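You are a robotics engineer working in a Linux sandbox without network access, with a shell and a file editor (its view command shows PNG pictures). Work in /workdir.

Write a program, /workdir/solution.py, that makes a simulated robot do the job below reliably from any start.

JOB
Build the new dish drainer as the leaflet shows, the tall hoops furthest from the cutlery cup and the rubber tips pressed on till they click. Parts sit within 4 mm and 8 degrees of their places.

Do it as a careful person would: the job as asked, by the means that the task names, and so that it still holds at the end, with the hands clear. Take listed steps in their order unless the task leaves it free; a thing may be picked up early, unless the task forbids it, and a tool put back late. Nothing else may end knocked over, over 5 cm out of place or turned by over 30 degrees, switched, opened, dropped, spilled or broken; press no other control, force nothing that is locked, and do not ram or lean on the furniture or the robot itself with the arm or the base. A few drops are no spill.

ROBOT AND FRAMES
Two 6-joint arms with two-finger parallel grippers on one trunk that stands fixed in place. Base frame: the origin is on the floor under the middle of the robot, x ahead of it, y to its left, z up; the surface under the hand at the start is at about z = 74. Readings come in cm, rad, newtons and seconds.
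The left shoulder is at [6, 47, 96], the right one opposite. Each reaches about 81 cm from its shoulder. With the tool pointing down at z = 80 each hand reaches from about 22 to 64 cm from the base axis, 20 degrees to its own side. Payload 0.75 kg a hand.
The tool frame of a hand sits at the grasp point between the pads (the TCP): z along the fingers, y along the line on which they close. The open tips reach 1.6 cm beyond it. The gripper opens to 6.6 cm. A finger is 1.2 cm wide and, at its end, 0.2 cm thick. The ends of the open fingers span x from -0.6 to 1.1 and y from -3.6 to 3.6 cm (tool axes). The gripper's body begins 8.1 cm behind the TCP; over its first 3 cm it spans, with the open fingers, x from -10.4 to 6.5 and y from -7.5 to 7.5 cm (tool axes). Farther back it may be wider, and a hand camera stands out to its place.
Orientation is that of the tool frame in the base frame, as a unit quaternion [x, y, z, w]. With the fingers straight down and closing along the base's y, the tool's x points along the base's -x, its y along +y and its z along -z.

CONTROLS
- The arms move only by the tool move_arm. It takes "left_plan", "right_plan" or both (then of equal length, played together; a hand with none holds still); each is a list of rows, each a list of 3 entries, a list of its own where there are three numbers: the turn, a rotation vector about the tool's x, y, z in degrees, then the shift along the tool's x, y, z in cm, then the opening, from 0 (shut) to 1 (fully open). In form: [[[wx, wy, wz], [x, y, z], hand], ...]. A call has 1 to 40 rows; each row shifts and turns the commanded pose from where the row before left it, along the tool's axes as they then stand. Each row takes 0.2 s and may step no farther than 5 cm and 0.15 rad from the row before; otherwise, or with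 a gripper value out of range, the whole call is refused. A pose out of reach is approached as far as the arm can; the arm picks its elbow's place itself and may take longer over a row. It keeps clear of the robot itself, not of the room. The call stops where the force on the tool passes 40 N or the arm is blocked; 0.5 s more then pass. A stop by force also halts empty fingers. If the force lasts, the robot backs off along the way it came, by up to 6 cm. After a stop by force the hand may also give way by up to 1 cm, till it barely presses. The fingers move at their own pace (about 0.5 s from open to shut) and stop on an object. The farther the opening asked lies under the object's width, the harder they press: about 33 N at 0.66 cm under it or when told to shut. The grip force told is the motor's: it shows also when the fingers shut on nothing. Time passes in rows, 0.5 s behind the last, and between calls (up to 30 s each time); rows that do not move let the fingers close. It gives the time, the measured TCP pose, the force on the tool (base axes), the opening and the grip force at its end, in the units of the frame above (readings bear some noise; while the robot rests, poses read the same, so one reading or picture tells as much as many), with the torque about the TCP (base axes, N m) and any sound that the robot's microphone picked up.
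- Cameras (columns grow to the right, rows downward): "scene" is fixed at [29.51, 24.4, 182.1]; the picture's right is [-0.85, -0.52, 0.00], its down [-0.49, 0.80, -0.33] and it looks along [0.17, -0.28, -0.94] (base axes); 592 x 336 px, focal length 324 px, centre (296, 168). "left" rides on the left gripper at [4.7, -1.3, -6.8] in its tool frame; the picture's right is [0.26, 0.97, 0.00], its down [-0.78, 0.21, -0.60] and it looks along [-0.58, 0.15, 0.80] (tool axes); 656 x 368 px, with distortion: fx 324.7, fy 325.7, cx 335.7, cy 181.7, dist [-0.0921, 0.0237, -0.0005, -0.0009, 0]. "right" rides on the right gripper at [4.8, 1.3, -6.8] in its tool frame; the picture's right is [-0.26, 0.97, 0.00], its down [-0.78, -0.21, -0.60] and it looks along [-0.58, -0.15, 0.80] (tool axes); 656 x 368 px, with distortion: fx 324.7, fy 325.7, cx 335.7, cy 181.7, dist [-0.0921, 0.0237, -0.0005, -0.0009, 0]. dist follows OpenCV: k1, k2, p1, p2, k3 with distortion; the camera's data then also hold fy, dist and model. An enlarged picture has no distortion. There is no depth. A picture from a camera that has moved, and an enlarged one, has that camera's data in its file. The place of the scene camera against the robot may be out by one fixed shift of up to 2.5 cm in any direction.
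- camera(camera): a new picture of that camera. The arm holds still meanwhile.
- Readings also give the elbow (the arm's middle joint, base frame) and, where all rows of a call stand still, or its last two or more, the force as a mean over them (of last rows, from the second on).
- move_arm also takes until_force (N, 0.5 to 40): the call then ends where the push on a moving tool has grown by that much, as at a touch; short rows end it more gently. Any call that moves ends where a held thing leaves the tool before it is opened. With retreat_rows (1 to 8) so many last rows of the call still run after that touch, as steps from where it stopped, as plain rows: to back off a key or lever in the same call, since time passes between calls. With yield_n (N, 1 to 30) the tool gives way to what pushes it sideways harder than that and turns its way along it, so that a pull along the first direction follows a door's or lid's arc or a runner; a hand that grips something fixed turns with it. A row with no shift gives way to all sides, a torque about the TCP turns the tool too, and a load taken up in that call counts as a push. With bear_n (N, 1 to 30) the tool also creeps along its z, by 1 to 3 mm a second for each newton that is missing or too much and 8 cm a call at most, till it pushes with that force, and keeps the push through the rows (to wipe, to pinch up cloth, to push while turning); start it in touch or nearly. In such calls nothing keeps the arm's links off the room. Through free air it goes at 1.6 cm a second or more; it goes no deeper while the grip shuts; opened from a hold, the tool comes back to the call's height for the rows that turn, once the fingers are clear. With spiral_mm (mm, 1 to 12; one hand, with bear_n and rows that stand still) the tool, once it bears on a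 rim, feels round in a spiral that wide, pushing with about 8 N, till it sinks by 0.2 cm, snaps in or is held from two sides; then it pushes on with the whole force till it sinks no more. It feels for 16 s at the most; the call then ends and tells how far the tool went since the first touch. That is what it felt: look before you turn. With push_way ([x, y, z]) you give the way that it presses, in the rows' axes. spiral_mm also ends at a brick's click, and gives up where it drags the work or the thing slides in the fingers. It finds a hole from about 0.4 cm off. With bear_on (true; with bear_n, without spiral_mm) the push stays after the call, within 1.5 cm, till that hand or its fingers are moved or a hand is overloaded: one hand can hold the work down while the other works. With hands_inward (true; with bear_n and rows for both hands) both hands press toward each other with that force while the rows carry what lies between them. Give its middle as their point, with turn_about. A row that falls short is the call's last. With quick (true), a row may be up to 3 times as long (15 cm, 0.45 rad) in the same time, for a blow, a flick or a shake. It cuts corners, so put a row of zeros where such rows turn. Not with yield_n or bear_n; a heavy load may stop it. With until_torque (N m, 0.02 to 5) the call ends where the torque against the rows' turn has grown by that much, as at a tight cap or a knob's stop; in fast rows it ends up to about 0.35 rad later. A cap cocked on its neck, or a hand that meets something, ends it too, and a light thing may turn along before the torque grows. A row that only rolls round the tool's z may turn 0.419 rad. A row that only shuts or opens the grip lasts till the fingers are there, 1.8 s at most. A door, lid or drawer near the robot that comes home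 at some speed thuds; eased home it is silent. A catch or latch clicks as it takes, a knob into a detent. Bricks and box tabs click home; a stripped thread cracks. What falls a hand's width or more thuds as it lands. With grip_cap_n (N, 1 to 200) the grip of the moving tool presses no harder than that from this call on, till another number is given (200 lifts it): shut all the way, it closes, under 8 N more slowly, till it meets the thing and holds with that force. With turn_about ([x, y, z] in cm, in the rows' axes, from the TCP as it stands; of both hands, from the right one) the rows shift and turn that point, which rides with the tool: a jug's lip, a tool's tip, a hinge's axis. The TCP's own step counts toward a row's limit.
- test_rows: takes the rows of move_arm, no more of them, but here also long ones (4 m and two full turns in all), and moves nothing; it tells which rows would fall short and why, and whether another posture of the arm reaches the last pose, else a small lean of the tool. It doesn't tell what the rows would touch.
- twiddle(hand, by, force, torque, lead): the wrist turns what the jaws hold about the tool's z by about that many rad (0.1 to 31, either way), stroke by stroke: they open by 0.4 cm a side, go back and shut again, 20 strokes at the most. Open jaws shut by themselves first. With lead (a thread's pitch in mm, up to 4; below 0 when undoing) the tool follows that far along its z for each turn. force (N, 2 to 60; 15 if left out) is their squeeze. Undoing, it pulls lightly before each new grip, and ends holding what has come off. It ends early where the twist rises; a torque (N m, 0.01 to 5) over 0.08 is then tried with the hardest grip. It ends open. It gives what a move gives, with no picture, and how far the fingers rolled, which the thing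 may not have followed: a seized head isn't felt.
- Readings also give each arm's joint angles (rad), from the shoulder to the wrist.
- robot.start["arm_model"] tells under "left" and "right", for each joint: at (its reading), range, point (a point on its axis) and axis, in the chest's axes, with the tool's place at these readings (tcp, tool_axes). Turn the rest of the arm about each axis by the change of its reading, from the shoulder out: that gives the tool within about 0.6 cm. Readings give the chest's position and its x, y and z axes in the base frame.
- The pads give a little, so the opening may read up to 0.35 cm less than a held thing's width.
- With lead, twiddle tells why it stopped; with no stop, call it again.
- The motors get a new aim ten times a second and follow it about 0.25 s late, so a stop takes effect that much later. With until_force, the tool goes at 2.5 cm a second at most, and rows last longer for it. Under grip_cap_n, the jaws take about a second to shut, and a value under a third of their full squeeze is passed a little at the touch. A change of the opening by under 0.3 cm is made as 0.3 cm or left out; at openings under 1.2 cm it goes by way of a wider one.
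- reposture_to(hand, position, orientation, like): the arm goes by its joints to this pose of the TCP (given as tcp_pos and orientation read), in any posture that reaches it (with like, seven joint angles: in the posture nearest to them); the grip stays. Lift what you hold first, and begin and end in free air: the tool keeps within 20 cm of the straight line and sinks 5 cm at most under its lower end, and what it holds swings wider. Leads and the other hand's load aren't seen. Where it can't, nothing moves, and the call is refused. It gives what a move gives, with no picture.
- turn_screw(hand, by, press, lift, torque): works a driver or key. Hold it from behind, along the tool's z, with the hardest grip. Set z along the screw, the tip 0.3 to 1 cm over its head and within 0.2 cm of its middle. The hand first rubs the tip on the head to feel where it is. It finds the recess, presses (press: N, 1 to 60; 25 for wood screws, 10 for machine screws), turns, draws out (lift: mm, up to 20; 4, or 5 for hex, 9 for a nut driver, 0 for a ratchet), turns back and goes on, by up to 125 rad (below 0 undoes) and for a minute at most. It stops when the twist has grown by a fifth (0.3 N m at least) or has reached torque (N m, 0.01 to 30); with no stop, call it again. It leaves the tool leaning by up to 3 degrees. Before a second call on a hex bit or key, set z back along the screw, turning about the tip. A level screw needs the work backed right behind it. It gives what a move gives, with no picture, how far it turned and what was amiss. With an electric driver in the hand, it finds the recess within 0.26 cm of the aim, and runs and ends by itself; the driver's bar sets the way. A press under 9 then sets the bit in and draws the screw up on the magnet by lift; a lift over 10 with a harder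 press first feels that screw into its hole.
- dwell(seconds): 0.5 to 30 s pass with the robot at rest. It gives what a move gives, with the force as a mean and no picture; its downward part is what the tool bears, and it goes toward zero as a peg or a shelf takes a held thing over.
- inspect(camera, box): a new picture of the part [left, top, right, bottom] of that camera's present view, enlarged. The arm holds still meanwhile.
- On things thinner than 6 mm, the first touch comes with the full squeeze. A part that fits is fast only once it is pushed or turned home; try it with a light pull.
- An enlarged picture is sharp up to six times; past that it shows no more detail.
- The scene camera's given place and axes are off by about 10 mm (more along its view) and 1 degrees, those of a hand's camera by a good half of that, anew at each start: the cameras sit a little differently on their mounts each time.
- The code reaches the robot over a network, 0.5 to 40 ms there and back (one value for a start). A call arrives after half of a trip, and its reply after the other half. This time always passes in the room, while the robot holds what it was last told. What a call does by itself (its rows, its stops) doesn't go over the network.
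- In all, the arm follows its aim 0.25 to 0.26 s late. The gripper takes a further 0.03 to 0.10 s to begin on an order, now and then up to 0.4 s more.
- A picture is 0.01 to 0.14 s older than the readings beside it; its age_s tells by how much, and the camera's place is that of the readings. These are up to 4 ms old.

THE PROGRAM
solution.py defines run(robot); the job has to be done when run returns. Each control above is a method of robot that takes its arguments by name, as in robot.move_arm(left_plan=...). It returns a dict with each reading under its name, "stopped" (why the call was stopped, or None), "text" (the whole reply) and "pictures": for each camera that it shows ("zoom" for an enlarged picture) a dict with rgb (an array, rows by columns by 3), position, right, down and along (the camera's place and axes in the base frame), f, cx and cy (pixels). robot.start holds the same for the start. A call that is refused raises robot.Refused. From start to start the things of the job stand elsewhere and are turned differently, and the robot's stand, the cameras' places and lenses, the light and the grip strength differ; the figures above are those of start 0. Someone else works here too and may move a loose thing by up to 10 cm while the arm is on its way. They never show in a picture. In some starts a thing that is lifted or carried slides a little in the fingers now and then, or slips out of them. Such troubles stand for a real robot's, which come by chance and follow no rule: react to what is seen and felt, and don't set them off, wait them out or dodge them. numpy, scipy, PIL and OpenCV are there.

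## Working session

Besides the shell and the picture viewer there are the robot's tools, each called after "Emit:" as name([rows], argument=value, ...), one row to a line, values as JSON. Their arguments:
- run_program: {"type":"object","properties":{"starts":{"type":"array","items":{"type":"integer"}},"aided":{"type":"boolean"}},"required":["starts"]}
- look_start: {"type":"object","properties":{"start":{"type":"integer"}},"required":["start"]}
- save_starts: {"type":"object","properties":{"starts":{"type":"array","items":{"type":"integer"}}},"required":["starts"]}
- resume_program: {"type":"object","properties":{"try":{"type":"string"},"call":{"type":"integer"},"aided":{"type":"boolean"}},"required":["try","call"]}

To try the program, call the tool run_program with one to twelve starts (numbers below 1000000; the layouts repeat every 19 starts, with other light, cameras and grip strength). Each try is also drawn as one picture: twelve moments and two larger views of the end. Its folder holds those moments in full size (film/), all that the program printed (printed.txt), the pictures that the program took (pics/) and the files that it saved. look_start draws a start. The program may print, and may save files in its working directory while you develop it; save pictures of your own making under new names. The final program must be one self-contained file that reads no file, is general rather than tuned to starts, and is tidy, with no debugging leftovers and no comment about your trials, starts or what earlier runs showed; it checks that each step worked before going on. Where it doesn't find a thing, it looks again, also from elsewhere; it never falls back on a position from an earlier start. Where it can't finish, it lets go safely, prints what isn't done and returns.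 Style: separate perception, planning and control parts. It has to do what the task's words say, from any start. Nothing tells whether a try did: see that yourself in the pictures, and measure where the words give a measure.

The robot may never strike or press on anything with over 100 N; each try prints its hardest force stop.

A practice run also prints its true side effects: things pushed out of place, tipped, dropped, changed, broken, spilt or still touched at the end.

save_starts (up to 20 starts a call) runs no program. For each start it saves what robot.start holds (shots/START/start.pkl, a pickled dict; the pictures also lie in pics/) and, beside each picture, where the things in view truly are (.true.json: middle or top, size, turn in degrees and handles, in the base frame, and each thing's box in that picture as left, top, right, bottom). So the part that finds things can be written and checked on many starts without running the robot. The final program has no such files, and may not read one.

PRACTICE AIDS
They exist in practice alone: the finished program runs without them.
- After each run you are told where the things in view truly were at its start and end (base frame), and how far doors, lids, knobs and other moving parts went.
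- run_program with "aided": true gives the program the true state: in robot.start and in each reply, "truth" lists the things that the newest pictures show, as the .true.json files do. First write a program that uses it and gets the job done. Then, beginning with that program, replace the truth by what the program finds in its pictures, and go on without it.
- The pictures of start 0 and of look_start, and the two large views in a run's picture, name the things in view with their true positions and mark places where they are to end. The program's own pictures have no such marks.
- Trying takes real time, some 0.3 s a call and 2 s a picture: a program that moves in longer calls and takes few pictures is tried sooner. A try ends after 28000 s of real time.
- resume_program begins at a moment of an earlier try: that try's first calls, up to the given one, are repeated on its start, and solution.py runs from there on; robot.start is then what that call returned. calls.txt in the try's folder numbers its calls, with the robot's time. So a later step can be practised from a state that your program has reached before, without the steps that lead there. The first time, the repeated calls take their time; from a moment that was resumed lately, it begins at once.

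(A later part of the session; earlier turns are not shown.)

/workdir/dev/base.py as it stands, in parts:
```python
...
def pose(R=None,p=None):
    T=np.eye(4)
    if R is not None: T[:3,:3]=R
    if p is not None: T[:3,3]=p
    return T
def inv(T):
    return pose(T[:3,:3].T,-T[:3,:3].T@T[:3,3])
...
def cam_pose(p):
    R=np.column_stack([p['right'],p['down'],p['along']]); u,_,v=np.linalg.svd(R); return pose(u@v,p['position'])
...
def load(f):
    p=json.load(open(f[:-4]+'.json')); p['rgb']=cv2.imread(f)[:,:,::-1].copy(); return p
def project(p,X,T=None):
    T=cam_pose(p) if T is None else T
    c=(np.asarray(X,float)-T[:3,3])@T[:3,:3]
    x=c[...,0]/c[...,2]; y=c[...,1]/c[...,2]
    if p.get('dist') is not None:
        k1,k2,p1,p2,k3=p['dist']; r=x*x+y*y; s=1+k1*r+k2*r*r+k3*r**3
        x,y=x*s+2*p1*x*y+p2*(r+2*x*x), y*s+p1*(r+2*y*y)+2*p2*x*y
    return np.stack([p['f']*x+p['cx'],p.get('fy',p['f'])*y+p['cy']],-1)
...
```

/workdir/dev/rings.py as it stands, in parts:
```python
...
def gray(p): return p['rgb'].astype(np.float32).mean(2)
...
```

```bash
cd /workdir; cat > /tmp/e.py <<'E'
import sys; sys.path.insert(0,'/workdir/dev')
from rings import *
for st in (5,3):
  items=pickle.load(open(f'runs/006_start{st}/items.pkl','rb'))
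  for h in ('left','right'):
    D=[];Ms=[]
    for a,b in zip(items,items[1:]):
        if b['box'] is None or b['cam']!=h: continue
        p,z=a['pic'],b['pic']
        u,v=np.meshgrid(np.arange(656.),np.arange(368.))
        X=np.stack([(u-z['cx'])/z['f'],(v-z['cy'])/z.get('fy',z['f']),np.ones_like(u)],-1)
        m=project(p,X,np.eye(4)).astype(np.float32)
        W=cv2.remap(gray(p),m[...,0],m[...,1],cv2.INTER_CUBIC); Z=cv2.GaussianBlur(gray(z),(0,0),1.5)
        try:
            _,A=cv2.findTransformECC(Z[8:-8,8:-8],W[8:-8,8:-8],np.eye(2,3,dtype=np.float32),cv2.MOTION_AFFINE,(3,50,1e-6),None,1)
            D.append(np.r_[A@[320,176,1]-[320,176],(A[0,0]-1)*1e3,(A[1,1]-1)*1e3])
        except Exception as e: pass
        r=a['read']; Ms.append(inv(pose(Rot.from_quat(r[h+'_orientation']).as_matrix(),r[h+'_tcp_pos']))@cam_pose(p))
    print(st,h,np.median(D,0),np.std(D,0),{k:z[k] for k in z if k in('f','fy','cx','cy')}, np.mean(Ms,0)[:3].round(4).tolist())
E
python3 /tmp/e.py
```

```text
5 left [-0.672 -0.693  0.356  0.478] [0.142 0.103 0.345 0.473] {'f': 786.2, 'cx': 342.1, 'cy': 458.1} [[0.2562, -0.7758, -0.5766, 4.7217], [0.9666, 0.2057, 0.1528, -1.2681], [0.0, -0.5966, 0.8026, -6.7448]]
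5 right [-0.634 -0.644  0.518  0.312] [0.129 0.136 0.255 0.714] {'f': 786.2, 'cx': 342.1, 'cy': 458.1} [[-0.2556, -0.7757, -0.577, 4.7652], [0.9668, -0.2051, -0.1525, 1.2627], [-0.0, -0.5968, 0.8024, -6.8099]]
3 left [-0.516 -0.536  0.469  0.451] [0.193 0.251 0.489 0.658] {'f': 786.2, 'cx': 342.1, 'cy': 458.1} [[0.2561, -0.7757, -0.5768, 4.7196], [0.9666, 0.2052, 0.1532, -1.3029], [-0.0005, -0.5968, 0.8024, -6.7469]]
3 right [-0.676 -0.622  0.499  0.471] [0.113 0.135 0.37  0.636] {'f': 786.2, 'cx': 342.1, 'cy': 458.1} [[-0.2557, -0.7761, -0.5764, 4.7684], [0.9668, -0.2057, -0.1519, 1.2505], [-0.0006, -0.5961, 0.8029, -6.799]]
```

```bash
cd /workdir
ls dev runs
```

```text
dev:
__pycache__
base.py
rings.py

runs:
002_start1
003_start1
004_start1
005_start5
006_start3
006_start5
007_start5
```

```bash
cd /workdir; mkdir -p src; cat > src/00_head.py <<'E'
"""Builds the dish drainer with two arms, in the order of its leaflet.

Lengths are in cm and angles in rad; poses are 4 x 4 matrices in the base frame.
"""
import itertools

import cv2
import numpy as np
from scipy import ndimage
from scipy.optimize import least_squares
from scipy.spatial import cKDTree
from scipy.spatial.transform import Rotation

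HANDS = ("left", "right")
OTHER = {"left": "right", "right": "left"}
SIDE = {"left": -1, "right": 1}
X, Y, Z = np.eye(3)


class Trouble(Exception):
    """A step did not come out as it should."""
E
cat > src/10_geometry.py <<'E'
# ======================================================================================
# Geometry
# ======================================================================================
def pose(rotation=None, position=None):
    result = np.eye(4)
    if rotation is not None:
        result[:3, :3] = rotation
    if position is not None:
        result[:3, 3] = position
    return result


def inverse(frame):
    return pose(frame[:3, :3].T, -frame[:3, :3].T @ frame[:3, 3])


def apply(frame, points):
    return np.asarray(points, float) @ frame[:3, :3].T + frame[:3, 3]


def shifted(frame, shift):
    return pose(frame[:3, :3], frame[:3, 3] + shift)


def rotation(vector):
    return cv2.Rodrigues(np.asarray(vector, float))[0]


def rotation_vector(matrix):
    return Rotation.from_matrix(matrix).as_rotvec()


def rot_x(angle):
    c, s = np.cos(angle), np.sin(angle)
    return np.array([[1.0, 0, 0], [0, c, -s], [0, s, c]])


def rot_y(angle):
    c, s = np.cos(angle), np.sin(angle)
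    return np.array([[c, 0, s], [0, 1.0, 0], [-s, 0, c]])


def rot_z(angle):
    c, s = np.cos(angle), np.sin(angle)
    return np.array([[c, -s, 0], [s, c, 0], [0, 0, 1.0]])


def unit(vector):
    vector = np.asarray(vector, float)
    return vector / np.maximum(np.linalg.norm(vector, axis=-1, keepdims=True), 1e-12)


def cross(a, b):
    return np.array([a[1] * b[2] - a[2] * b[1], a[2] * b[0] - a[0] * b[2], a[0] * b[1] - a[1] * b[0]])


def axes(z_axis, y_axis):
    """The rotation with this z axis and a y axis as near to the given one as can be."""
    z_axis = unit(z_axis)
    y_axis = unit(y_axis - z_axis * np.dot(y_axis, z_axis))
    return np.column_stack([cross(y_axis, z_axis), y_axis, z_axis])


def nudged(frame, step):
    """The frame turned by step[:3] and shifted by step[3:6], both in its own axes."""
    return frame @ pose(rotation(step[:3]), step[3:6])


def between(start, end, share):
    turn = rotation_vector(start[:3, :3].T @ end[:3, :3])
    return pose(start[:3, :3] @ rotation(turn * share), start[:3, 3] + (end[:3, 3] - start[:3, 3]) * share)


def gap(a, b):
    """Distance and angle between two poses."""
    cosine = (np.trace(a[:3, :3].T @ b[:3, :3]) - 1) / 2
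    return np.linalg.norm(a[:3, 3] - b[:3, 3]), np.arccos(np.clip(cosine, -1, 1))


def heading(frame):
    return np.arctan2(frame[1, 0], frame[0, 0])


def lean(frame):
    return np.arccos(np.clip(frame[2, 2], -1, 1))


def wrapped(angle, period=2 * np.pi):
    return (angle + period / 2) % period - period / 2


def bearing(azimuth, tilt):
    """The direction that leans by tilt from straight down toward this azimuth."""
    return np.array([np.cos(azimuth) * np.sin(tilt), np.sin(azimuth) * np.sin(tilt), -np.cos(tilt)])
E
cat > src/30_kinematics.py <<'E'
# ======================================================================================
# Kinematics
# ======================================================================================
class Chain:
    """One arm's six joints. The motors read the true angles less a fixed, unknown offset."""

    def __init__(self, hand, start):
        model = start["arm_model"][hand]
        used = [0, 1, 3, 4, 5, 6]
        points = np.array(model["point"])
        upper = points[3] - points[1]
        self.side = SIDE[hand]
        self.shoulder = np.round(np.array(start["chest position"]) + points[1], 1)
        self.upper = np.linalg.norm(upper)
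        self.crank = np.arctan2(np.hypot(*upper[:2]), upper[2]) - model["at"][1]
        self.fore = round(np.linalg.norm(points[5] - points[3]), 1)
        self.hand = round(np.linalg.norm(model["tcp"] - points[5]), 1)
        self.limits = np.array(model["range"])[used]
        self.limits[2, 0] = self.crank + 0.02
        self.offset = np.zeros(6)

    def frames(self, q):
        """Upper arm, forearm, wrist and tool frames at these angles; each has its z along the link."""
        s = self.side
        base = rot_z(s * q[0])
        upper = base @ rot_y(q[1] + self.crank)
        fore = base @ rot_y(q[1] + q[2])
        rolled = fore @ rot_z(s * q[3])
        wrist = rolled @ rot_y(q[4])
        elbow_at = self.shoulder + upper[:, 2] * self.upper
        wrist_at = elbow_at + fore[:, 2] * self.fore
        return (pose(upper, self.shoulder), pose(rolled, elbow_at), pose(wrist, wrist_at),
                pose(wrist @ rot_z(s * q[5]), wrist_at + wrist[:, 2] * self.hand))

    def forward(self, q):
        return self.frames(q)[3]

    def solve(self, tool):
        """The elbow-up angles that give this tool pose, or None if it is too far."""
        s = self.side
        wrist = tool[:3, 3] - self.hand * tool[:3, 2] - self.shoulder
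        reach = np.hypot(wrist[0], wrist[1])
        cosine = (reach ** 2 + wrist[2] ** 2 - self.upper ** 2 - self.fore ** 2) / (2 * self.upper * self.fore)
        if abs(cosine) > 1:
            return None
        bend = np.arccos(cosine)
        rise = np.arctan2(reach, wrist[2]) - np.arctan2(self.fore * np.sin(bend), self.upper + self.fore * cosine)
        azimuth = np.arctan2(wrist[1], wrist[0])
        m = (rot_z(azimuth) @ rot_y(rise + bend)).T @ tool[:3, :3]
        return np.array([s * azimuth, rise - self.crank, bend + self.crank, s * np.arctan2(m[1, 2], m[0, 2]),
                         np.arccos(np.clip(m[2, 2], -1, 1)), s * np.arctan2(m[2, 1], -m[2, 0])])

    def jacobian(self, q):
        """Shift (rows 0 to 2) and turn (rows 3 to 5) of the tool for each joint, in base axes."""
        upper, fore, wrist, tool = self.frames(q)
        joints = [(self.side * Z, upper), (upper[:3, 1], upper), (upper[:3, 1], fore),
                  (self.side * fore[:3, 2], wrist), (wrist[:3, 1], wrist), (self.side * wrist[:3, 2], wrist)]
        return np.array([np.r_[cross(axis, tool[:3, 3] - at[:3, 3]), axis] for axis, at in joints]).T

    def room(self, q):
        """How far these readings stay from the joints' stops and from stretched postures."""
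        return min(np.min(q - self.limits[:, 0]), np.min(self.limits[:, 1] - q), q[2] - self.crank - 0.15, q[4] - 0.2)

    def tool(self, q):
        """The true tool pose at these readings."""
        return self.forward(q + self.offset)

    def reach(self, tool, room=0.0):
        """The readings at which the tool truly has this pose, or None."""
        q = self.solve(tool)
        if q is None:
            return None
        q = q - self.offset
        q[5] = wrapped(q[5])
        return q if self.room(q) >= room else None
E
cat > src/40_view.py <<'E'
# ======================================================================================
# Perception: pictures and cameras
# ======================================================================================
class View:
    """A picture with its lens, and the joint readings of the hand that took it."""

    def __init__(self, picture, hand, q):
        self.hand, self.q = hand, q
        self.rgb = np.asarray(picture["rgb"])
        self.gray = self.rgb.astype(np.float32).mean(axis=2)
        self.size = np.array(self.gray.shape[::-1])
        self.focal = np.array([picture["f"], picture.get("fy") or picture["f"]], float)
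        self.centre = np.array([picture["cx"], picture["cy"]]) - 0.5
        self.dist = None if picture.get("dist") is None else np.array(picture["dist"], float)
        self.pose = None

    def project(self, points, camera=None):
        """Pixels of these points; those beside or behind the camera land far outside."""
        camera = self.pose if camera is None else camera
        local = (np.asarray(points, float) - camera[:3, 3]) @ camera[:3, :3]
        depth = np.maximum(local[..., 2], 1e-3)
        x, y = local[..., 0] / depth, local[..., 1] / depth
        if self.dist is not None:
            k1, k2, p1, p2, _ = self.dist
            r = np.minimum(x * x + y * y, 3.0)
            scale = 1 + k1 * r + k2 * r * r
            x, y = (x * (scale + 2 * p1 * np.clip(y, -2, 2)) + p2 * (r + 2 * np.minimum(x * x, 3)),
                    y * (scale + 2 * p2 * np.clip(x, -2, 2)) + p1 * (r + 2 * np.minimum(y * y, 3)))
        return np.clip(np.stack([x, y], axis=-1) * self.focal + self.centre, -9999, 9999)

    def inside(self, pixels, border=0.0):
        return np.all((pixels >= border) & (pixels <= self.size - 1 - border), axis=-1)


def sample(image, pixels):
    """The image's values at these pixels."""
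    flat = pixels.reshape(-1, 2).astype(np.float32)
    padded = np.zeros((-(-max(len(flat), 1) // 1024) * 1024, 2), np.float32)
    padded[:len(flat)] = flat
    values = cv2.remap(image, padded.reshape(-1, 1024, 2), None, cv2.INTER_LINEAR, borderMode=cv2.BORDER_REPLICATE)
    return values.reshape((-1,) + image.shape[2:])[:len(flat)].reshape(pixels.shape[:-1] + image.shape[2:])


def camera_pose(picture):
    u, _, v = np.linalg.svd(np.column_stack([picture["right"], picture["down"], picture["along"]]))
    return pose(u @ v, picture["position"])


def tool_reading(reply, hand):
    return pose(Rotation.from_quat(reply[hand + "_orientation"]).as_matrix(), reply[hand + "_tcp_pos"])


def joint_reading(reply, hand, chain):
    """The joint angles, sharpened by the finer reading of the tool's pose."""
    q = np.delete(reply[hand + "_joint angles"], 2)
    told, at = tool_reading(reply, hand), chain.forward(q)
    miss = np.r_[told[:3, 3] - at[:3, 3], rotation_vector(told[:3, :3] @ at[:3, :3].T)]
    weight = np.array([1 / 0.012] * 3 + [1 / 0.0008] * 3)
    rows = np.vstack([chain.jacobian(q) * weight[:, None], np.eye(6) / 0.0007])
    return q + np.linalg.lstsq(rows, np.r_[miss * weight, np.zeros(6)], rcond=None)[0]


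class HandCamera:
    """Takes the pictures of one hand's camera and knows how it sits on the tool."""

    def __init__(self, robot, hand, chain):
        self.robot, self.hand, self.chain = robot, hand, chain
        picture = robot.start["pictures"][hand]
        q = joint_reading(robot.start, hand, chain)
        self.told_mount = inverse(chain.forward(q)) @ camera_pose(picture)
        self.error = np.zeros(6)
        self.lens = View(picture, hand, q)

    @property
    def mount(self):
        return nudged(self.told_mount, self.error)

    def place(self, view):
        view.pose = self.chain.tool(view.q) @ self.mount
        return view

    def _view(self, picture):
        q = self.chain.solve(camera_pose(picture) @ inverse(self.told_mount))
        return self.place(View(picture, self.hand, q))

    def whole(self):
        return self._view(self.robot.camera(camera=self.hand)["pictures"][self.hand])

    def zoom(self, points, q, margin=8.0):
        """An enlarged picture that takes in these points, with the arm at readings q."""
        size = self.lens.size
        pixels = np.clip(self.lens.project(points, self.chain.tool(q) @ self.mount), 0, size)
        low, high = pixels.min(axis=0) - margin, pixels.max(axis=0) + margin
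        span = size * np.clip(np.max((high - low) / size), 1 / 6, 1)
        corner = np.clip((low + high - span) / 2, 0, size - span)
        box = [int(round(value)) for value in np.r_[corner, corner + span]]
        return self._view(self.robot.inspect(camera=self.hand, box=box)["pictures"]["zoom"])

    def aimed(self, target, distance, direction, up, pixel=(330, 80)):
        """The tool pose from which target shows at this pixel, seen along direction, the camera on its up side."""
        mount = self.mount
        ray = mount[:3, :3] @ unit(np.r_[(pixel - self.lens.centre) / self.lens.focal, 1])
        turn = axes(direction, cross(direction, up)) @ axes(ray, cross(ray, X)).T
        return pose(turn, target - distance * unit(direction) - turn @ mount[:3, 3])
E
cat > src/42_calib.py <<'E'
# ======================================================================================
# Perception: the deck's sockets, and the calibration of the arms on them
# ======================================================================================
def find_rings(view, height, middle, reach=32.0):
    """Places and pixels of light rings round dark holes on the level plane at this height."""
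    step = 0.1
    xs, ys = np.meshgrid(np.arange(-reach, reach, step) + middle[0], np.arange(-reach, reach, step) + middle[1])
    pixels = view.project(np.stack([xs, ys, np.full_like(xs, height)], axis=-1)).astype(np.float32)
    image = cv2.GaussianBlur(np.log(cv2.remap(view.gray, pixels, None, cv2.INTER_LINEAR) + 10), (0, 0), 0.7)
    response = np.zeros_like(image)
    for hole, wall in np.unique(SOCKETS[:, 3:], axis=0) / step:
        def around(radius):
            moves = [np.float32([[1, 0, radius * np.cos(a)], [0, 1, radius * np.sin(a)]])
                     for a in np.arange(10) * np.pi / 5]
            return np.array([cv2.warpAffine(image, m, image.shape[::-1]) for m in moves])
        rim = around((hole + wall) / 2)
        rise = rim - around(hole / 2)
        least = rise.min(axis=0)
        response = np.maximum(response, np.where(least > 0.03, (least + rise.mean(axis=0)) / 2 - rim.std(axis=0), 0))
    peaks = (response == cv2.dilate(response, np.ones((13, 13), np.uint8))) & (response > 0.12)
    peaks &= view.inside(pixels, 3)
    best = np.argsort(-response[peaks])[:60]
    return np.c_[xs[peaks], ys[peaks]][best], pixels[peaks][best].astype(float)


def match_sockets(places):
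    """Pairs of (socket, ring) indices under the best fitting placing of the deck's pattern."""
    model = SOCKETS[:, :2]
    if len(places) < 8:
        return None
    tree, found, tried = cKDTree(places), [], set()
    steps = places[None] - places[:, None]
    lengths = np.linalg.norm(steps, axis=2)
    for a, b in zip(*np.nonzero(abs(lengths / HOOP_PITCH - 1) < 0.25)):
        along = steps[a, b] / HOOP_PITCH
        across = places[a] + np.array([-along[1], along[0]]) * HOOP_SPAN
        miss, c = tree.query(across)
        if miss > 2.5:
            continue
        linear = np.array([along, steps[a, c] / HOOP_SPAN])
        for first in range(0, 14, 2):
            guess = (model - model[first]) @ linear + places[a]
            for tolerance in (0.8, 0.8, 0.7, 0.5):
                miss, ring = tree.query(guess)
                socket = np.nonzero(miss < tolerance)[0]
                key = (tolerance, tuple(socket), tuple(ring[socket]))
                if len(socket) < 5 or np.ptp(model[socket, 1]) < 5 or (tolerance < 0.8 and key in tried):
                    break
                tried.add(key)
                warp = cv2.findHomography(model[socket], places[ring[socket]])[0] if len(socket) > 7 else None
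                if warp is None:
                    linear_fit = np.linalg.lstsq(np.c_[model[socket], np.ones(len(socket))], places[ring[socket]],
                                                 rcond=None)[0]
                    guess = np.c_[model, np.ones(len(model))] @ linear_fit
                else:
                    guess = cv2.perspectiveTransform(model[None], warp)[0]
            else:
                found.append((len(socket) + np.sum(socket >= 16), socket, ring[socket]))
    found.sort(key=lambda entry: -entry[0])
    if not found or len(found[0][1]) < 9 or (len(found) > 1 and found[0][0] - found[1][0] < 2):
        return None
    return found[0][1:]


def camera_from_points(view, guess, points, pixels):
    def misses(step):
        return np.r_[(view.project(points, nudged(guess, step)) - pixels).ravel(), step * 0.01]
    return nudged(guess, least_squares(misses, np.zeros(6), method="lm").x)


def socket_centres(view, camera, which):
    """Sub-pixel centres of those of these sockets that show a clean hole; camera is in the deck's frame."""
    angles = np.arange(20) * np.pi / 10
    ways = np.c_[np.cos(angles), np.sin(angles), np.zeros(20)]
    basis = np.c_[ways[:, :2], np.ones(20)]
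    offsets = np.linspace(-0.2, 0.2, 21)
    image = cv2.GaussianBlur(view.gray, (0, 0), 0.6)
    kept, centres = [], []
    for index in which:
        centre, radius = SOCKETS[index, :3].copy(), SOCKETS[index, 3]
        for _ in range(3):
            pixels = view.project(centre + (radius + offsets)[None, :, None] * ways[:, None], camera)
            slope = ndimage.gaussian_filter1d(sample(image, pixels), 1.0, axis=1, order=1, mode="nearest")
            weight = np.maximum(slope - 0.5 * slope.max(axis=1, keepdims=True), 0) + 1e-9
            edge = weight @ offsets / weight.sum(axis=1)
            fit = np.linalg.lstsq(basis, edge, rcond=None)[0]
            centre[:2] += fit[:2]
        clean = np.std(edge - basis @ fit) < 0.035 and abs(fit[2]) < 0.07 and slope.max(axis=1).min() > 0.4
        if clean and view.inside(pixels).all():
            kept.append(index)
            centres.append(view.project(centre, camera))
    return np.array(kept, int), np.array(centres).reshape(-1, 2)


class Calibration:
    """Joint offsets, camera mounts and the deck's pose, fitted to all sightings of the deck's sockets."""

    JOINT_SPREAD = np.radians([2.0, 0.5, 0.5, 5.0, 1.5, 5.0])
    MOUNT_SPREAD = np.r_[np.radians([0.6] * 3), [0.5] * 3]

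    def __init__(self, cameras):
        self.cameras = cameras
        self.sightings = []
        self.stays = []
        self.table = TABLE_Z

    @property
    def deck(self):
        x, y, turn = self.stays[-1]
        return pose(rot_z(turn), [x, y, self.table])

    def count(self, hand):
        return sum(view.hand == hand for view, *_ in self.sightings)

    def add(self, view, middle):
        """Finds the sockets in a picture and fits anew. Tells whether they were found."""
        places, pixels = find_rings(view, self.table + SOCKETS[0, 2], middle)
        pairs = match_sockets(places)
        if pairs is None:
            return False
        sockets, rings = pairs
        flat = cv2.estimateAffinePartial2D(SOCKETS[sockets, :2], places[rings], method=cv2.LMEDS)[0]
        stay = np.array([flat[0, 2], flat[1, 2], np.arctan2(flat[1, 0], flat[0, 0])])
        guess = inverse(pose(rot_z(stay[2]), [stay[0], stay[1], self.table])) @ view.pose
        camera = camera_from_points(view, guess, SOCKETS[sockets, :3], pixels[rings])
        sockets, centres = socket_centres(view, camera, range(len(SOCKETS)))
        if len(sockets) < 6 or gap(guess, camera)[1] > 0.3:
            return False
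        if not self.stays:
            self.stays.append(stay)
        self.sightings.append((view, sockets, centres, len(self.stays) - 1))
        if self._fit() > 0.8:
            self.stays.append(stay)
            self.sightings[-1] = (view, sockets, centres, len(self.stays) - 1)
            if self._fit() > 0.8:
                self.stays.pop()
                self.sightings.pop()
                self._fit()
                return False
        return True

    def _unpack(self, values):
        for k, camera in enumerate(self.cameras.values()):
            camera.chain.offset = values[12 * k:12 * k + 6] * self.JOINT_SPREAD
            camera.error = values[12 * k + 6:12 * k + 12] * self.MOUNT_SPREAD
        self.table = TABLE_Z + values[24] * 0.3
        self.stays = list(values[25:].reshape(-1, 3))

    def _misses(self, values):
        self._unpack(values)
        mounts = {hand: camera.mount for hand, camera in self.cameras.items()}
        decks = [pose(rot_z(turn), [x, y, self.table]) for x, y, turn in self.stays]
        return [(view.project(apply(decks[stay], SOCKETS[sockets, :3]),
                              self.cameras[view.hand].chain.tool(view.q) @ mounts[view.hand]) - centres)
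                * (325 / view.focal) for view, sockets, centres, stay in self.sightings]

    def _fit(self):
        """Fits all unknowns and gives the mean miss, in pixels, of the worst fitting picture."""
        def residuals(values):
            misses = np.concatenate([miss.ravel() for miss in self._misses(values)] + [[]]) / 0.4
            return np.r_[misses / (1 + misses ** 2 / 9) ** 0.25, values[:25]]
        start = np.concatenate([np.r_[camera.chain.offset / self.JOINT_SPREAD, camera.error / self.MOUNT_SPREAD]
                                for camera in self.cameras.values()] + [[(self.table - TABLE_Z) / 0.3]] + self.stays)
        values = start
        for _ in range(12):
            at = residuals(values)
            slope = np.array([(residuals(values + step) - at) / 1e-5 for step in np.eye(len(values)) * 1e-5]).T
            step = np.linalg.lstsq(slope, -at, rcond=None)[0]
            values = values + step
            if np.abs(step).max() < 0.01:
                break
        return max([np.linalg.norm(miss, axis=1).mean() for miss in self._misses(values)], default=0.0)
E
cat > src/20_kit.py <<'E'
# ======================================================================================
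# The kit
# ======================================================================================
TABLE_Z = 74.0
HOOP_PITCH, HOOP_SPAN, HANDLE_SPAN = 2.6, 9.0, 11.0
SOCKETS = np.array(
    [[-12.5 + HOOP_PITCH * i, -4.0 + s * HOOP_SPAN / 2, 2.9, 0.335, 0.7] for i in range(8) for s in (-1, 1)]
    + [[16.0 * end, s * HANDLE_SPAN / 2, 2.9, 0.335, 0.7] for end in (-1, 1) for s in (-1, 1)]
    + [[-10.98 + 7.495 * i, 8.18, 3.0, 0.75, 1.1] for i in range(3)])
E
cat > build.py <<'E'
import glob, sys
parts=[open(f).read().strip('\n') for f in sorted(glob.glob('/workdir/src/*.py'))]
src='\n\n\n'.join(parts)+'\n'
open('/workdir/dev/core.py','w').write(src)
if len(sys.argv)>1:
    src+='\n\n'+'\n'.join(open(f).read() for f in sys.argv[1:])
open('/workdir/solution.py','w').write(src)
E
python3 build.py; cat > /tmp/f.py <<'E'
import sys,pickle,time; sys.path.insert(0,'/workdir/dev')
from core import *
np.set_printoptions(precision=2,suppress=True,linewidth=200)
class R: pass
for st in(5,3):
    r=R(); r.start=pickle.load(open(f'shots/{st}/start.pkl','rb'))
    cams={h:HandCamera(r,h,Chain(h,r.start)) for h in HANDS}
    print(vars(cams['left'].chain))
    C=Calibration(cams)
    items=[i for i in pickle.load(open(f'runs/006_start{st}/items.pkl','rb')) if i['box'] is None]
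    order=[items[k+o] for k in range(30) for o in(0,30)]
    for n,it in enumerate(order[:28]):
        t=time.time(); v=cams[it['cam']]._view(it['pic']); ok=C.add(v,[45,0])
        if n%4==3 or not ok: print(n,ok,len(C.sightings[-1][1]) if ok else '',len(C.stays),round(time.time()-t,2),C.stays[-1:],round(C.table,2),[np.degrees(c.chain.offset) for c in cams.values()])
    print(C._fit())
E
python3 /tmp/f.py
```

```text
{'side': -1, 'shoulder': array([ 6., 47., 96.]), 'upper': np.float64(30.587301286645086), 'crank': np.float64(0.1959505863500176), 'fore': np.float64(30.0), 'hand': np.float64(20.0), 'limits': array([[-3.05,  3.05],
       [-1.82,  1.22],
       [ 0.22,  3.11],
       [-3.05,  3.05],
       [-1.83,  2.2 ],
       [-3.05,  3.05]]), 'offset': array([0., 0., 0., 0., 0., 0.])}
0 False  0 0.22 [] 74.0 [array([0., 0., 0., 0., 0., 0.]), array([0., 0., 0., 0., 0., 0.])]
1 False  0 0.26 [] 74.0 [array([0., 0., 0., 0., 0., 0.]), array([0., 0., 0., 0., 0., 0.])]
3 False  1 0.29 [array([40.96, -2.57, -1.61])] 73.95 [array([-0.  , -0.1 , -0.07, -1.12,  0.02, -0.34]), array([ 0.,  0.,  0., -0., -0.,  0.])]
4 False  1 0.11 [array([40.96, -2.57, -1.61])] 73.95 [array([-0.  , -0.1 , -0.07, -1.12,  0.02, -0.34]), array([ 0.,  0.,  0., -0., -0.,  0.])]
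7 False  3 0.15 [array([41.48, -2.44, -1.58])] 74.12 [array([-0.  , -0.21, -0.15, -1.6 , -0.04,  0.87]), array([ 0.01,  0.42,  0.29, -4.59,  0.22, -2.44])]
8 False  3 0.09 [array([41.48, -2.44, -1.58])] 74.12 [array([-0.  , -0.21, -0.15, -1.6 , -0.04,  0.87]), array([ 0.01,  0.42,  0.29, -4.59,  0.22, -2.44])]
11 False  5 0.19 [array([41.76, -2.41, -1.59])] 74.18 [array([-0.01, -0.16, -0.01, -1.72, -0.15,  0.55]), array([ 0.01,  0.25,  0.14, -3.94, -0.86, -3.87])]
12 False  5 0.13 [array([41.76, -2.41, -1.59])] 74.18 [array([-0.01, -0.16, -0.01, -1.72, -0.15,  0.55]), array([ 0.01,  0.25,  0.14, -3.94, -0.86, -3.87])]
14 False  6 0.12 [array([42.19, -4.31, -1.61])] 74.19 [array([-0.01, -0.16, -0.02, -1.72, -0.14,  0.55]), array([ 0.02,  0.23,  0.11, -3.9 , -1.05, -4.52])]
15 False  6 0.13 [array([42.19, -4.31, -1.61])] 74.19 [array([-0.01, -0.16, -0.02, -1.72, -0.14,  0.55]), array([ 0.02,  0.23,  0.11, -3.9 , -1.05, -4.52])]
17 False  7 0.25 [array([41.43, -2.68, -1.59])] 74.22 [array([-0.01, -0.11, -0.05, -1.68, -0.23,  0.51]), array([ 0.02,  0.23,  0.09, -3.9 , -1.03, -4.53])]
18 False  7 0.17 [array([41.43, -2.68, -1.59])] 74.22 [array([-0.01, -0.11, -0.05, -1.68, -0.23,  0.51]), array([ 0.02,  0.23,  0.09, -3.9 , -1.03, -4.53])]
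19 False  7 0.23 [array([41.43, -2.68, -1.59])] 74.22 [array([-0.01, -0.11, -0.05, -1.68, -0.23,  0.51]), array([ 0.02,  0.23,  0.09, -3.9 , -1.03, -4.53])]
20 False  7 0.16 [array([41.43, -2.68, -1.59])] 74.22 [array([-0.01, -0.11, -0.05, -1.68, -0.23,  0.51]), array([ 0.02,  0.23,  0.09, -3.9 , -1.03, -4.53])]
22 False  8 0.21 [array([41.71, -3.83, -1.61])] 74.21 [array([-0.01, -0.11, -0.05, -1.68, -0.24,  0.51]), array([ 0.03,  0.31,  0.05, -3.89, -1.04, -4.46])]
23 True 15 8 0.39 [array([41.99, -3.91, -1.61])] 74.02 [array([-0.01, -0.05, -0.02, -1.69, -0.35,  0.52]), array([ 0.06,  0.49, -0.35, -3.84, -0.68, -4.15])]
24 False  8 0.24 [array([41.99, -3.91, -1.61])] 74.02 [array([-0.01, -0.05, -0.02, -1.69, -0.35,  0.52]), array([ 0.06,  0.49, -0.35, -3.84, -0.68, -4.15])]
25 False  8 0.22 [array([41.99, -3.91, -1.61])] 74.02 [array([-0.01, -0.05, -0.02, -1.69, -0.35,  0.52]), array([ 0.06,  0.49, -0.35, -3.84, -0.68, -4.15])]
27 False  8 0.21 [array([41.14, -3.2 , -1.6 ])] 74.09 [array([ 0.58,  0.03, -0.22, -1.65, -0.18,  0.59]), array([ 1.15,  0.53, -0.4 , -3.89, -0.7 , -4.02])]
0.20383967909254896
{'side': -1, 'shoulder': array([ 6., 47., 96.]), 'upper': np.float64(30.583502088544407), 'crank': np.float64(0.1961749128778268), 'fore': np.float64(30.0), 'hand': np.float64(20.0), 'limits': array([[-3.05,  3.05],
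       [-1.82,  1.22],
       [ 0.22,  3.11],
       [-3.05,  3.05],
       [-1.83,  2.2 ],
       [-3.05,  3.05]]), 'offset': array([0., 0., 0., 0., 0., 0.])}
0 False  0 0.21 [] 74.0 [array([0., 0., 0., 0., 0., 0.]), array([0., 0., 0., 0., 0., 0.])]
2 False  1 0.31 [array([44.3 , -4.74, -1.66])] 74.08 [array([0., 0., 0., 0., 0., 0.]), array([ 0.  ,  0.18,  0.11, -3.26, -0.07, -0.16])]
3 True 18 2 0.33 [array([44.44, -6.18, -1.69])] 74.06 [array([-0.,  0.,  0.,  0.,  0.,  0.]), array([ 0.02,  0.2 ,  0.15, -3.4 ,  0.62,  1.04])]
4 False  2 0.38 [array([44.44, -6.18, -1.69])] 74.06 [array([ 0.,  0., -0.,  0.,  0.,  0.]), array([ 0.02,  0.2 ,  0.15, -3.4 ,  0.62,  1.04])]
5 False  2 0.22 [array([44.44, -6.18, -1.69])] 74.06 [array([ 0.,  0., -0.,  0.,  0.,  0.]), array([ 0.02,  0.2 ,  0.15, -3.4 ,  0.62,  1.04])]
6 False  2 0.39 [array([44.44, -6.18, -1.69])] 74.06 [array([-0.,  0.,  0.,  0.,  0.,  0.]), array([ 0.02,  0.2 ,  0.15, -3.4 ,  0.62,  1.04])]
7 False  2 0.2 [array([44.44, -6.18, -1.69])] 74.06 [array([-0.,  0.,  0.,  0.,  0.,  0.]), array([ 0.02,  0.2 ,  0.15, -3.4 ,  0.62,  1.04])]
10 False  4 0.18 [array([44.25, -5.5 , -1.67])] 74.1 [array([ 0.  , -0.04, -0.04,  4.58, -0.27,  3.02]), array([ 0.04,  0.16,  0.14, -3.35,  0.44, -0.03])]
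11 True 11 4 0.17 [array([44.38, -5.38, -1.67])] 74.13 [array([ 0.  , -0.05, -0.05,  4.58, -0.25,  3.01]), array([ 0.04,  0.12,  0.04, -3.31,  0.53, -0.09])]
13 False  5 0.13 [array([42.13, -6.45, -1.7 ])] 74.12 [array([-0.  , -0.21, -0.11,  5.72, -0.35,  0.96]), array([ 0.04,  0.13,  0.05, -3.31,  0.53, -0.08])]
14 False  5 0.14 [array([42.13, -6.45, -1.7 ])] 74.12 [array([-0.  , -0.21, -0.11,  5.72, -0.35,  0.96]), array([ 0.04,  0.13,  0.05, -3.31,  0.53, -0.08])]
15 True 23 6 0.73 [array([44.37, -5.44, -1.67])] 74.01 [array([-0.  , -0.16, -0.08,  5.72, -0.41,  0.97]), array([ 0.06,  0.18, -0.09, -3.24,  0.64, -0.17])]
19 False  9 0.18 [array([42.67, -6.16, -1.68])] 74.03 [array([-0.01, -0.23, -0.02,  5.37, -0.38,  1.69]), array([ 0.07,  0.29, -0.25, -3.25,  0.7 , -0.35])]
20 False  9 0.21 [array([42.67, -6.16, -1.68])] 74.03 [array([-0.01, -0.23, -0.02,  5.37, -0.38,  1.69]), array([ 0.07,  0.29, -0.25, -3.25,  0.7 , -0.35])]
22 False  10 0.21 [array([44.46, -5.3 , -1.66])] 74.05 [array([-0.01, -0.24, -0.02,  5.37, -0.38,  1.69]), array([ 0.07,  0.25, -0.21, -3.25,  0.71, -0.37])]
23 True 20 10 0.36 [array([44.46, -5.31, -1.66])] 74.1 [array([-0.01, -0.24, -0.04,  5.37, -0.36,  1.69]), array([ 0.08,  0.34, -0.36, -3.26,  0.78, -0.35])]
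24 False  10 0.19 [array([44.46, -5.31, -1.66])] 74.1 [array([-0.01, -0.24, -0.04,  5.37, -0.36,  1.69]), array([ 0.08,  0.34, -0.36, -3.26,  0.78, -0.35])]
26 False  10 1.97 [array([44.49, -5.21, -1.66])] 73.96 [array([-0.01, -0.23,  0.01,  5.36, -0.4 ,  1.69]), array([ 0.14,  0.45, -0.43, -3.27,  0.72, -0.29])]
27 False  10 0.26 [array([44.49, -5.21, -1.66])] 73.96 [array([-0.01, -0.23,  0.01,  5.36, -0.4 ,  1.69]), array([ 0.14,  0.45, -0.43, -3.27,  0.72, -0.29])]
0.23739102388705804
```

```bash
cd /workdir; cat > /tmp/g.py <<'E'
import sys,pickle,time; sys.path.insert(0,'/workdir/dev')
from core import *
import core
np.set_printoptions(precision=2,suppress=True,linewidth=200)
class R: pass
st=5
V={v['k']:v for v in pickle.load(open('/tmp/pnp2.pkl','rb')) if v['st']==st}
r=R(); r.start=pickle.load(open(f'shots/{st}/start.pkl','rb'))
cams={h:HandCamera(r,h,Chain(h,r.start)) for h in HANDS}
items=pickle.load(open(f'runs/006_start{st}/items.pkl','rb'))
for k,it in enumerate(items):
    if it['box'] is not None or k not in V or k%3: continue
    v=cams[it['cam']]._view(it['pic'])
    places,pixels=find_rings(v,76.9,[45,0]); T=V[k]['T']; P=v.project(SOCKETS[:,:3],T)+.5
    D=np.linalg.norm(P[:,None]-pixels[None],axis=2); true=D.min(1)<2.5
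    m=match_sockets(places); s='none'
    if m is not None: s=(len(m[0]),(D[m[0],m[1]]<2.5).sum())
    kept,c=socket_centres(v,T,range(23))
    print(k,len(places),true.sum(),s,len(kept),np.abs(c-P[kept]+.5).mean(0), np.linalg.norm(T[:3,3]))
E
python3 /tmp/g.py
```

```text
0 36 17 none 17 [0.61 0.51] 33.90791925007418
3 32 10 none 10 [0.5  0.41] 39.26156514306461
9 30 17 none 17 [0.27 0.45] 28.179898402561413
12 31 17 (17, np.int64(17)) 17 [0.34 0.52] 31.377768271869872
15 31 17 (17, np.int64(17)) 17 [0.57 0.6 ] 37.910030345606614
18 44 18 none 18 [0.44 0.4 ] 33.84288269668278
21 60 22 (22, np.int64(22)) 22 [0.53 0.55] 43.25678712688553
24 23 14 none 14 [0.73 0.39] 26.93452461573115
27 29 17 none 17 [0.45 0.47] 35.46202385874479
30 60 21 (21, np.int64(21)) 21 [0.58 0.61] 35.769991657775
33 49 21 (23, np.int64(1)) 21 [0.49 0.57] 40.57904589164486
36 27 18 (23, np.int64(1)) 17 [0.5 0.6] 32.535423537821224
39 25 12 none 12 [0.36 0.58] 25.946110914005807
42 30 18 (23, np.int64(1)) 18 [0.48 0.65] 33.123148652209835
48 43 21 none 20 [0.46 0.54] 37.371568604448875
51 24 13 (13, np.int64(13)) 13 [0.4  0.45] 35.850630926362555
54 36 17 (17, np.int64(17)) 17 [0.58 0.44] 28.49967590039555
57 38 19 (23, np.int64(1)) 19 [0.46 0.57] 28.494183150282595
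66 42 18 (18, np.int64(18)) 18 [0.47 0.54] 38.203878757909095
72 41 17 none 17 [0.39 0.56] 37.22055524707911
78 30 18 (18, np.int64(18)) 17 [0.48 0.46] 33.7281697726131
81 31 12 none 12 [0.36 0.7 ] 27.085101167988018
84 37 17 none 17 [0.46 0.46] 38.92946347577518
```

```bash
cd /workdir; python3 - <<'E'
import re
s=open('src/42_calib.py').read()
a=s.index('def match_sockets'); b=s.index('def camera_from_points')
s=s[:a]+'''def fit_pattern(model, places, everything):
    """Where all points of the pattern lie if those in model lie at places, allowing for a slight perspective."""
    ones, zeros = np.c_[model, np.ones(len(model))], np.zeros((len(model), 3))
    middle = places.mean(axis=0)
    x, y = (places - middle).T
    rows = np.vstack([np.c_[ones, zeros, -model * x[:, None]], np.c_[zeros, ones, -model * y[:, None]],
                      np.c_[np.zeros((2, 6)), np.eye(2) * 20]])
    warp = np.r_[np.linalg.lstsq(rows, np.r_[x, y, 0, 0], rcond=None)[0], 1].reshape(3, 3)
    mapped = np.c_[everything, np.ones(len(everything))] @ warp.T
    return mapped[:, :2] / mapped[:, 2:] + middle


def match_sockets(places):
    """Indices of the sockets and of their rings under the best placing of the deck's pattern, or None."""
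    model = SOCKETS[:, :2]
    if len(places) < 8:
        return None
    tree, found, tried = cKDTree(places), [], set()
    steps = places[None] - places[:, None]
    for a, b in zip(*np.nonzero(abs(np.linalg.norm(steps, axis=2) / HOOP_PITCH - 1) < 0.25)):
        along = steps[a, b] / HOOP_PITCH
        miss, c = tree.query(places[a] + np.array([-along[1], along[0]]) * HOOP_SPAN)
        if miss > 2.2:
            continue
        for first in range(0, 14, 2):
            guess = (model - model[first]) @ np.array([along, steps[a, c] / HOOP_SPAN]) + places[a]
            for tolerance in (0.6, 0.8, 0.6, 0.35):
                miss, ring = tree.query(guess)
                socket = np.nonzero(miss < tolerance)[0]
                ring = ring[socket]
                key = (tolerance, tuple(socket), tuple(ring))
                if len(set(ring)) < max(5, len(ring)) or np.ptp(model[socket, 1]) < 5 or key in tried:
                    break
                tried.add(key)
                guess = fit_pattern(model[socket], places[ring], model)
            else:
                found.append((len(socket) + np.sum(socket >= 16), socket, ring))
    if not found:
        return None
    score, socket, ring = max(found, key=lambda entry: entry[0])
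    pairs = set(zip(socket, ring))
    rival = max([entry[0] for entry in found if len(pairs & set(zip(*entry[1:]))) < 3], default=0)
    return (socket, ring) if len(socket) >= 9 and score >= rival + 2 else None


'''+s[b:]
open('src/42_calib.py','w').write(s)
E
python3 build.py; python3 /tmp/g.py | cut -c1-40 | tr '\n' ';'; python3 /tmp/f.py | grep -v -e '^ ' -e '^{'
```

```text
0 36 17 none 17 [0.61 0.51] 33.907919250;3 32 10 (9, np.int64(0)) 10 [0.5  0.41] ;9 30 17 (17, np.int64(17)) 17 [0.27 0.45;12 31 17 (17, np.int64(17)) 17 [0.34 0.5;15 31 17 none 17 [0.57 0.6 ] 37.91003034;18 44 18 (19, np.int64(18)) 18 [0.44 0.4;21 60 22 (22, np.int64(22)) 22 [0.53 0.5;24 23 14 (11, np.int64(10)) 14 [0.73 0.3;27 29 17 (17, np.int64(17)) 17 [0.45 0.4;30 60 21 none 21 [0.58 0.61] 35.76999165;33 49 21 none 21 [0.49 0.57] 40.57904589;36 27 18 (18, np.int64(18)) 17 [0.5 0.6];39 25 12 none 12 [0.36 0.58] 25.94611091;42 30 18 (18, np.int64(18)) 18 [0.48 0.6;48 43 21 (21, np.int64(21)) 20 [0.46 0.5;51 24 13 (13, np.int64(13)) 13 [0.4  0.4;54 36 17 (17, np.int64(17)) 17 [0.58 0.4;57 38 19 (19, np.int64(19)) 19 [0.46 0.5;66 42 18 (18, np.int64(18)) 18 [0.47 0.5;72 41 17 (18, np.int64(0)) 17 [0.39 0.56;78 30 18 (18, np.int64(18)) 17 [0.48 0.4;81 31 12 none 12 [0.36 0.7 ] 27.08510116;84 37 17 (17, np.int64(17)) 17 [0.46 0.4;0 False  0 0.13 [] 74.0 [array([0., 0., 0., 0., 0., 0.]), array([0., 0., 0., 0., 0., 0.])]
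1 False  0 0.15 [] 74.0 [array([0., 0., 0., 0., 0., 0.]), array([0., 0., 0., 0., 0., 0.])]
2 False  0 0.1 [] 74.0 [array([0., 0., 0., 0., 0., 0.]), array([0., 0., 0., 0., 0., 0.])]
3 True 12 1 0.15 [array([41.6 , -4.14, -1.62])] 74.17 [array([0., 0., 0., 0., 0., 0.]), array([ 0.  ,  0.17,  0.12, -3.35, -0.93, -4.47])]
4 False  1 0.1 [array([41.6 , -4.14, -1.62])] 74.17 [array([0., 0., 0., 0., 0., 0.]), array([ 0.  ,  0.17,  0.12, -3.35, -0.93, -4.47])]
5 False  1 0.14 [array([41.6 , -4.14, -1.62])] 74.17 [array([0., 0., 0., 0., 0., 0.]), array([ 0.  ,  0.17,  0.12, -3.35, -0.93, -4.47])]
6 False  1 0.31 [array([  4260.65, -77024.14,     10.17])] 74.0 [array([ 0.,  0., -0.,  0.,  0.,  0.]), array([-0.,  0.,  0., -0.,  0.,  0.])]
7 False  1 0.24 [array([ 1.00e+08, -5.27e+08, -1.60e+06])] 74.0 [array([-0., -0., -0., -0.,  0., -0.]), array([-0., -0., -0., -0.,  0., -0.])]
8 False  1 0.1 [array([ 1.00e+08, -5.27e+08, -1.60e+06])] 74.0 [array([-0., -0., -0., -0.,  0., -0.]), array([-0., -0., -0., -0.,  0., -0.])]
9 False  1 0.26 [array([ 4.50e+10, -6.62e+09,  4.87e+08])] 74.0 [array([ 0., -0.,  0.,  0., -0.,  0.]), array([ 0., -0., -0., -0.,  0.,  0.])]
10 False  1 0.12 [array([ 4.50e+10, -6.62e+09,  4.87e+08])] 74.0 [array([ 0., -0.,  0.,  0., -0.,  0.]), array([ 0., -0., -0., -0.,  0.,  0.])]
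11 False  1 0.21 [array([ 4.50e+10, -6.62e+09,  4.87e+08])] 74.0 [array([ 0., -0.,  0.,  0., -0.,  0.]), array([ 0., -0., -0.,  0.,  0.,  0.])]
12 False  1 0.28 [array([1.97e+10, 7.41e+09, 6.54e+09])] 74.0 [array([-0., -0.,  0.,  0., -0., -0.]), array([-0.,  0., -0.,  0.,  0., -0.])]
13 False  1 0.3 [array([-5.43e+09, -3.16e+10, -5.10e+09])] 74.0 [array([-0., -0.,  0.,  0.,  0., -0.]), array([ -27.37,    2.11,    2.11, -118.13,   26.06,   15.02])]
14 False  1 0.09 [array([-5.43e+09, -3.16e+10, -5.10e+09])] 74.0 [array([-0., -0.,  0.,  0.,  0., -0.]), array([ -27.37,    2.11,    2.11, -118.13,   26.06,   15.02])]
15 False  1 0.09 [array([-5.43e+09, -3.16e+10, -5.10e+09])] 74.0 [array([-0., -0.,  0.,  0.,  0., -0.]), array([ -27.37,    2.11,    2.11, -118.13,   26.06,   15.02])]
16 False  1 0.3 [array([ 4.14e+09, -8.56e+08, -8.71e+09])] 74.0 [array([-0.,  0.,  0.,  0., -0., -0.]), array([  -9.61,   -0.67,   -0.67, -112.11,   10.56,  -32.31])]
17 False  1 0.09 [array([ 4.14e+09, -8.56e+08, -8.71e+09])] 74.0 [array([-0.,  0.,  0.,  0., -0., -0.]), array([  -9.61,   -0.67,   -0.67, -112.11,   10.56,  -32.31])]
18 False  1 0.29 [array([ 3.02e+10, -1.16e+10, -1.28e+10])] 74.0 [array([ 0.,  0., -0.,  0., -0.,  0.]), array([  -5.47,   -0.85,   -0.85, -108.62,    7.99,  -42.89])]
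19 False  1 0.1 [array([ 3.02e+10, -1.16e+10, -1.28e+10])] 74.0 [array([ 0.,  0., -0.,  0., -0.,  0.]), array([  -5.47,   -0.85,   -0.85, -108.62,    7.99,  -42.89])]
20 False  1 0.12 [array([ 3.02e+10, -1.16e+10, -1.28e+10])] 74.0 [array([ 0.,  0., -0.,  0., -0.,  0.]), array([  -5.47,   -0.85,   -0.85, -108.62,    7.99,  -42.89])]
21 False  1 0.09 [array([ 3.02e+10, -1.16e+10, -1.28e+10])] 74.0 [array([ 0.,  0., -0.,  0., -0.,  0.]), array([  -5.47,   -0.85,   -0.85, -108.62,    7.99,  -42.89])]
22 False  1 0.29 [array([-7.99e+09, -2.06e+11, -2.83e+09])] 74.0 [array([ 0., -0., -0.,  0., -0., -0.]), array([ -22.13,   -0.5 ,   -0.5 , -111.97,   18.64,  -58.35])]
23 False  1 0.09 [array([-7.99e+09, -2.06e+11, -2.83e+09])] 74.0 [array([ 0., -0., -0.,  0., -0., -0.]), array([ -22.13,   -0.5 ,   -0.5 , -111.97,   18.64,  -58.35])]
24 False  1 0.26 [array([-3.74e+10, -2.06e+11, -3.44e+10])] 74.0 [array([-0.,  0., -0.,  0., -0., -0.]), array([ 0., -0., -0.,  0.,  0.,  0.])]
25 False  1 0.25 [array([-1.91e+10, -2.06e+11, -5.68e+10])] 74.0 [array([ 0.,  0.,  0., -0.,  0., -0.]), array([ -14.03,    0.37,    0.37, -154.04,   11.2 ,   47.4 ])]
26 False  1 0.13 [array([-1.91e+10, -2.06e+11, -5.68e+10])] 74.0 [array([ 0.,  0.,  0., -0.,  0., -0.]), array([ -14.03,    0.37,    0.37, -154.04,   11.2 ,   47.4 ])]
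27 False  1 0.09 [array([-1.91e+10, -2.06e+11, -5.68e+10])] 74.0 [array([ 0.,  0.,  0., -0.,  0., -0.]), array([ -14.03,    0.37,    0.37, -154.04,   11.2 ,   47.4 ])]
1002.7407596464908
1 False  1 0.26 [array([41.74, -5.85, -1.7 ])] 73.9 [array([-0.01, -0.22, -0.14,  5.47,  0.15,  1.34]), array([-0.,  0., -0.,  0.,  0., -0.])]
2 False  1 0.14 [array([41.74, -5.85, -1.7 ])] 73.9 [array([-0.01, -0.22, -0.14,  5.47,  0.15,  1.34]), array([-0.,  0., -0.,  0.,  0., -0.])]
3 True 18 2 0.26 [array([44.39, -6.05, -1.69])] 73.96 [array([-0.01, -0.24, -0.15,  5.46,  0.16,  1.39]), array([ 0.02,  0.23,  0.17, -3.21,  0.56,  1.09])]
4 False  2 0.12 [array([44.39, -6.05, -1.69])] 73.96 [array([-0.01, -0.24, -0.15,  5.46,  0.16,  1.39]), array([ 0.02,  0.23,  0.17, -3.21,  0.56,  1.09])]
6 False  3 0.11 [array([44.02, -5.3 , -1.67])] 73.99 [array([-0.01, -0.25, -0.16,  5.46,  0.16,  1.41]), array([ 0.02,  0.23,  0.21, -3.18,  0.56,  0.55])]
7 True 14 4 0.35 [array([44.08, -8.14, -1.68])] 73.98 [array([-0.01, -0.25, -0.16,  5.46,  0.16,  1.41]), array([ 0.02,  0.18,  0.11, -3.06,  0.66,  0.15])]
8 False  4 0.1 [array([44.08, -8.14, -1.68])] 73.98 [array([-0.01, -0.25, -0.16,  5.46,  0.16,  1.41]), array([ 0.02,  0.18,  0.11, -3.06,  0.66,  0.15])]
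9 False  4 0.09 [array([44.08, -8.14, -1.68])] 73.98 [array([-0.01, -0.25, -0.16,  5.46,  0.16,  1.41]), array([ 0.02,  0.18,  0.11, -3.06,  0.66,  0.15])]
11 False  5 0.1 [array([42.09, -6.19, -1.68])] 73.99 [array([-0.01, -0.23, -0.17,  5.55, -0.06,  1.53]), array([ 0.02,  0.17,  0.11, -3.06,  0.66,  0.15])]
14 False  6 0.12 [array([44.45, -5.54, -1.67])] 73.9 [array([-0.01, -0.17,  0.08,  5.48, -0.53,  1.98]), array([ 0.03,  0.17,  0.12, -3.34,  0.6 , -0.18])]
15 False  6 0.11 [array([44.45, -5.54, -1.67])] 73.9 [array([-0.01, -0.17,  0.08,  5.48, -0.53,  1.98]), array([ 0.03,  0.17,  0.12, -3.34,  0.6 , -0.18])]
17 False  7 0.9 [array([42.39, -6.09, -1.68])] 73.91 [array([-0.01, -0.21,  0.12,  5.48, -0.53,  2.  ]), array([ 0.03,  0.16,  0.12, -3.33,  0.6 , -0.18])]
18 False  7 0.22 [array([42.39, -6.09, -1.68])] 73.91 [array([-0.01, -0.21,  0.12,  5.48, -0.53,  2.  ]), array([ 0.03,  0.16,  0.12, -3.33,  0.6 , -0.18])]
19 True 17 8 0.77 [array([44.46, -5.52, -1.67])] 73.89 [array([-0.01, -0.2 ,  0.12,  5.48, -0.53,  1.99]), array([ 0.04,  0.2 ,  0.03, -3.33,  0.63, -0.17])]
20 False  8 0.15 [array([44.46, -5.52, -1.67])] 73.89 [array([-0.01, -0.2 ,  0.12,  5.48, -0.53,  1.99]), array([ 0.04,  0.2 ,  0.03, -3.33,  0.63, -0.17])]
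21 False  8 0.09 [array([44.46, -5.52, -1.67])] 73.89 [array([-0.01, -0.2 ,  0.12,  5.48, -0.53,  1.99]), array([ 0.04,  0.2 ,  0.03, -3.33,  0.63, -0.17])]
22 False  8 0.13 [array([44.46, -5.52, -1.67])] 73.89 [array([-0.01, -0.2 ,  0.12,  5.48, -0.53,  1.99]), array([ 0.04,  0.2 ,  0.03, -3.33,  0.63, -0.17])]
23 False  8 1.32 [array([44.46, -5.52, -1.67])] 73.89 [array([-0.01, -0.2 ,  0.12,  5.48, -0.53,  1.99]), array([ 0.04,  0.2 ,  0.03, -3.33,  0.63, -0.17])]
24 False  8 0.16 [array([44.46, -5.52, -1.67])] 73.89 [array([-0.01, -0.2 ,  0.12,  5.48, -0.53,  1.99]), array([ 0.04,  0.2 ,  0.03, -3.33,  0.63, -0.17])]
25 False  8 0.11 [array([44.46, -5.52, -1.67])] 73.89 [array([-0.01, -0.2 ,  0.12,  5.48, -0.53,  1.99]), array([ 0.04,  0.2 ,  0.03, -3.33,  0.63, -0.17])]
26 False  8 1.21 [array([44.46, -5.52, -1.67])] 73.89 [array([-0.01, -0.2 ,  0.12,  5.48, -0.53,  1.99]), array([ 0.04,  0.2 ,  0.03, -3.33,  0.63, -0.17])]
27 False  8 0.14 [array([44.46, -5.52, -1.67])] 73.89 [array([-0.01, -0.2 ,  0.12,  5.48, -0.53,  1.99]), array([ 0.04,  0.2 ,  0.03, -3.33,  0.63, -0.17])]
0.1921675437844632
```

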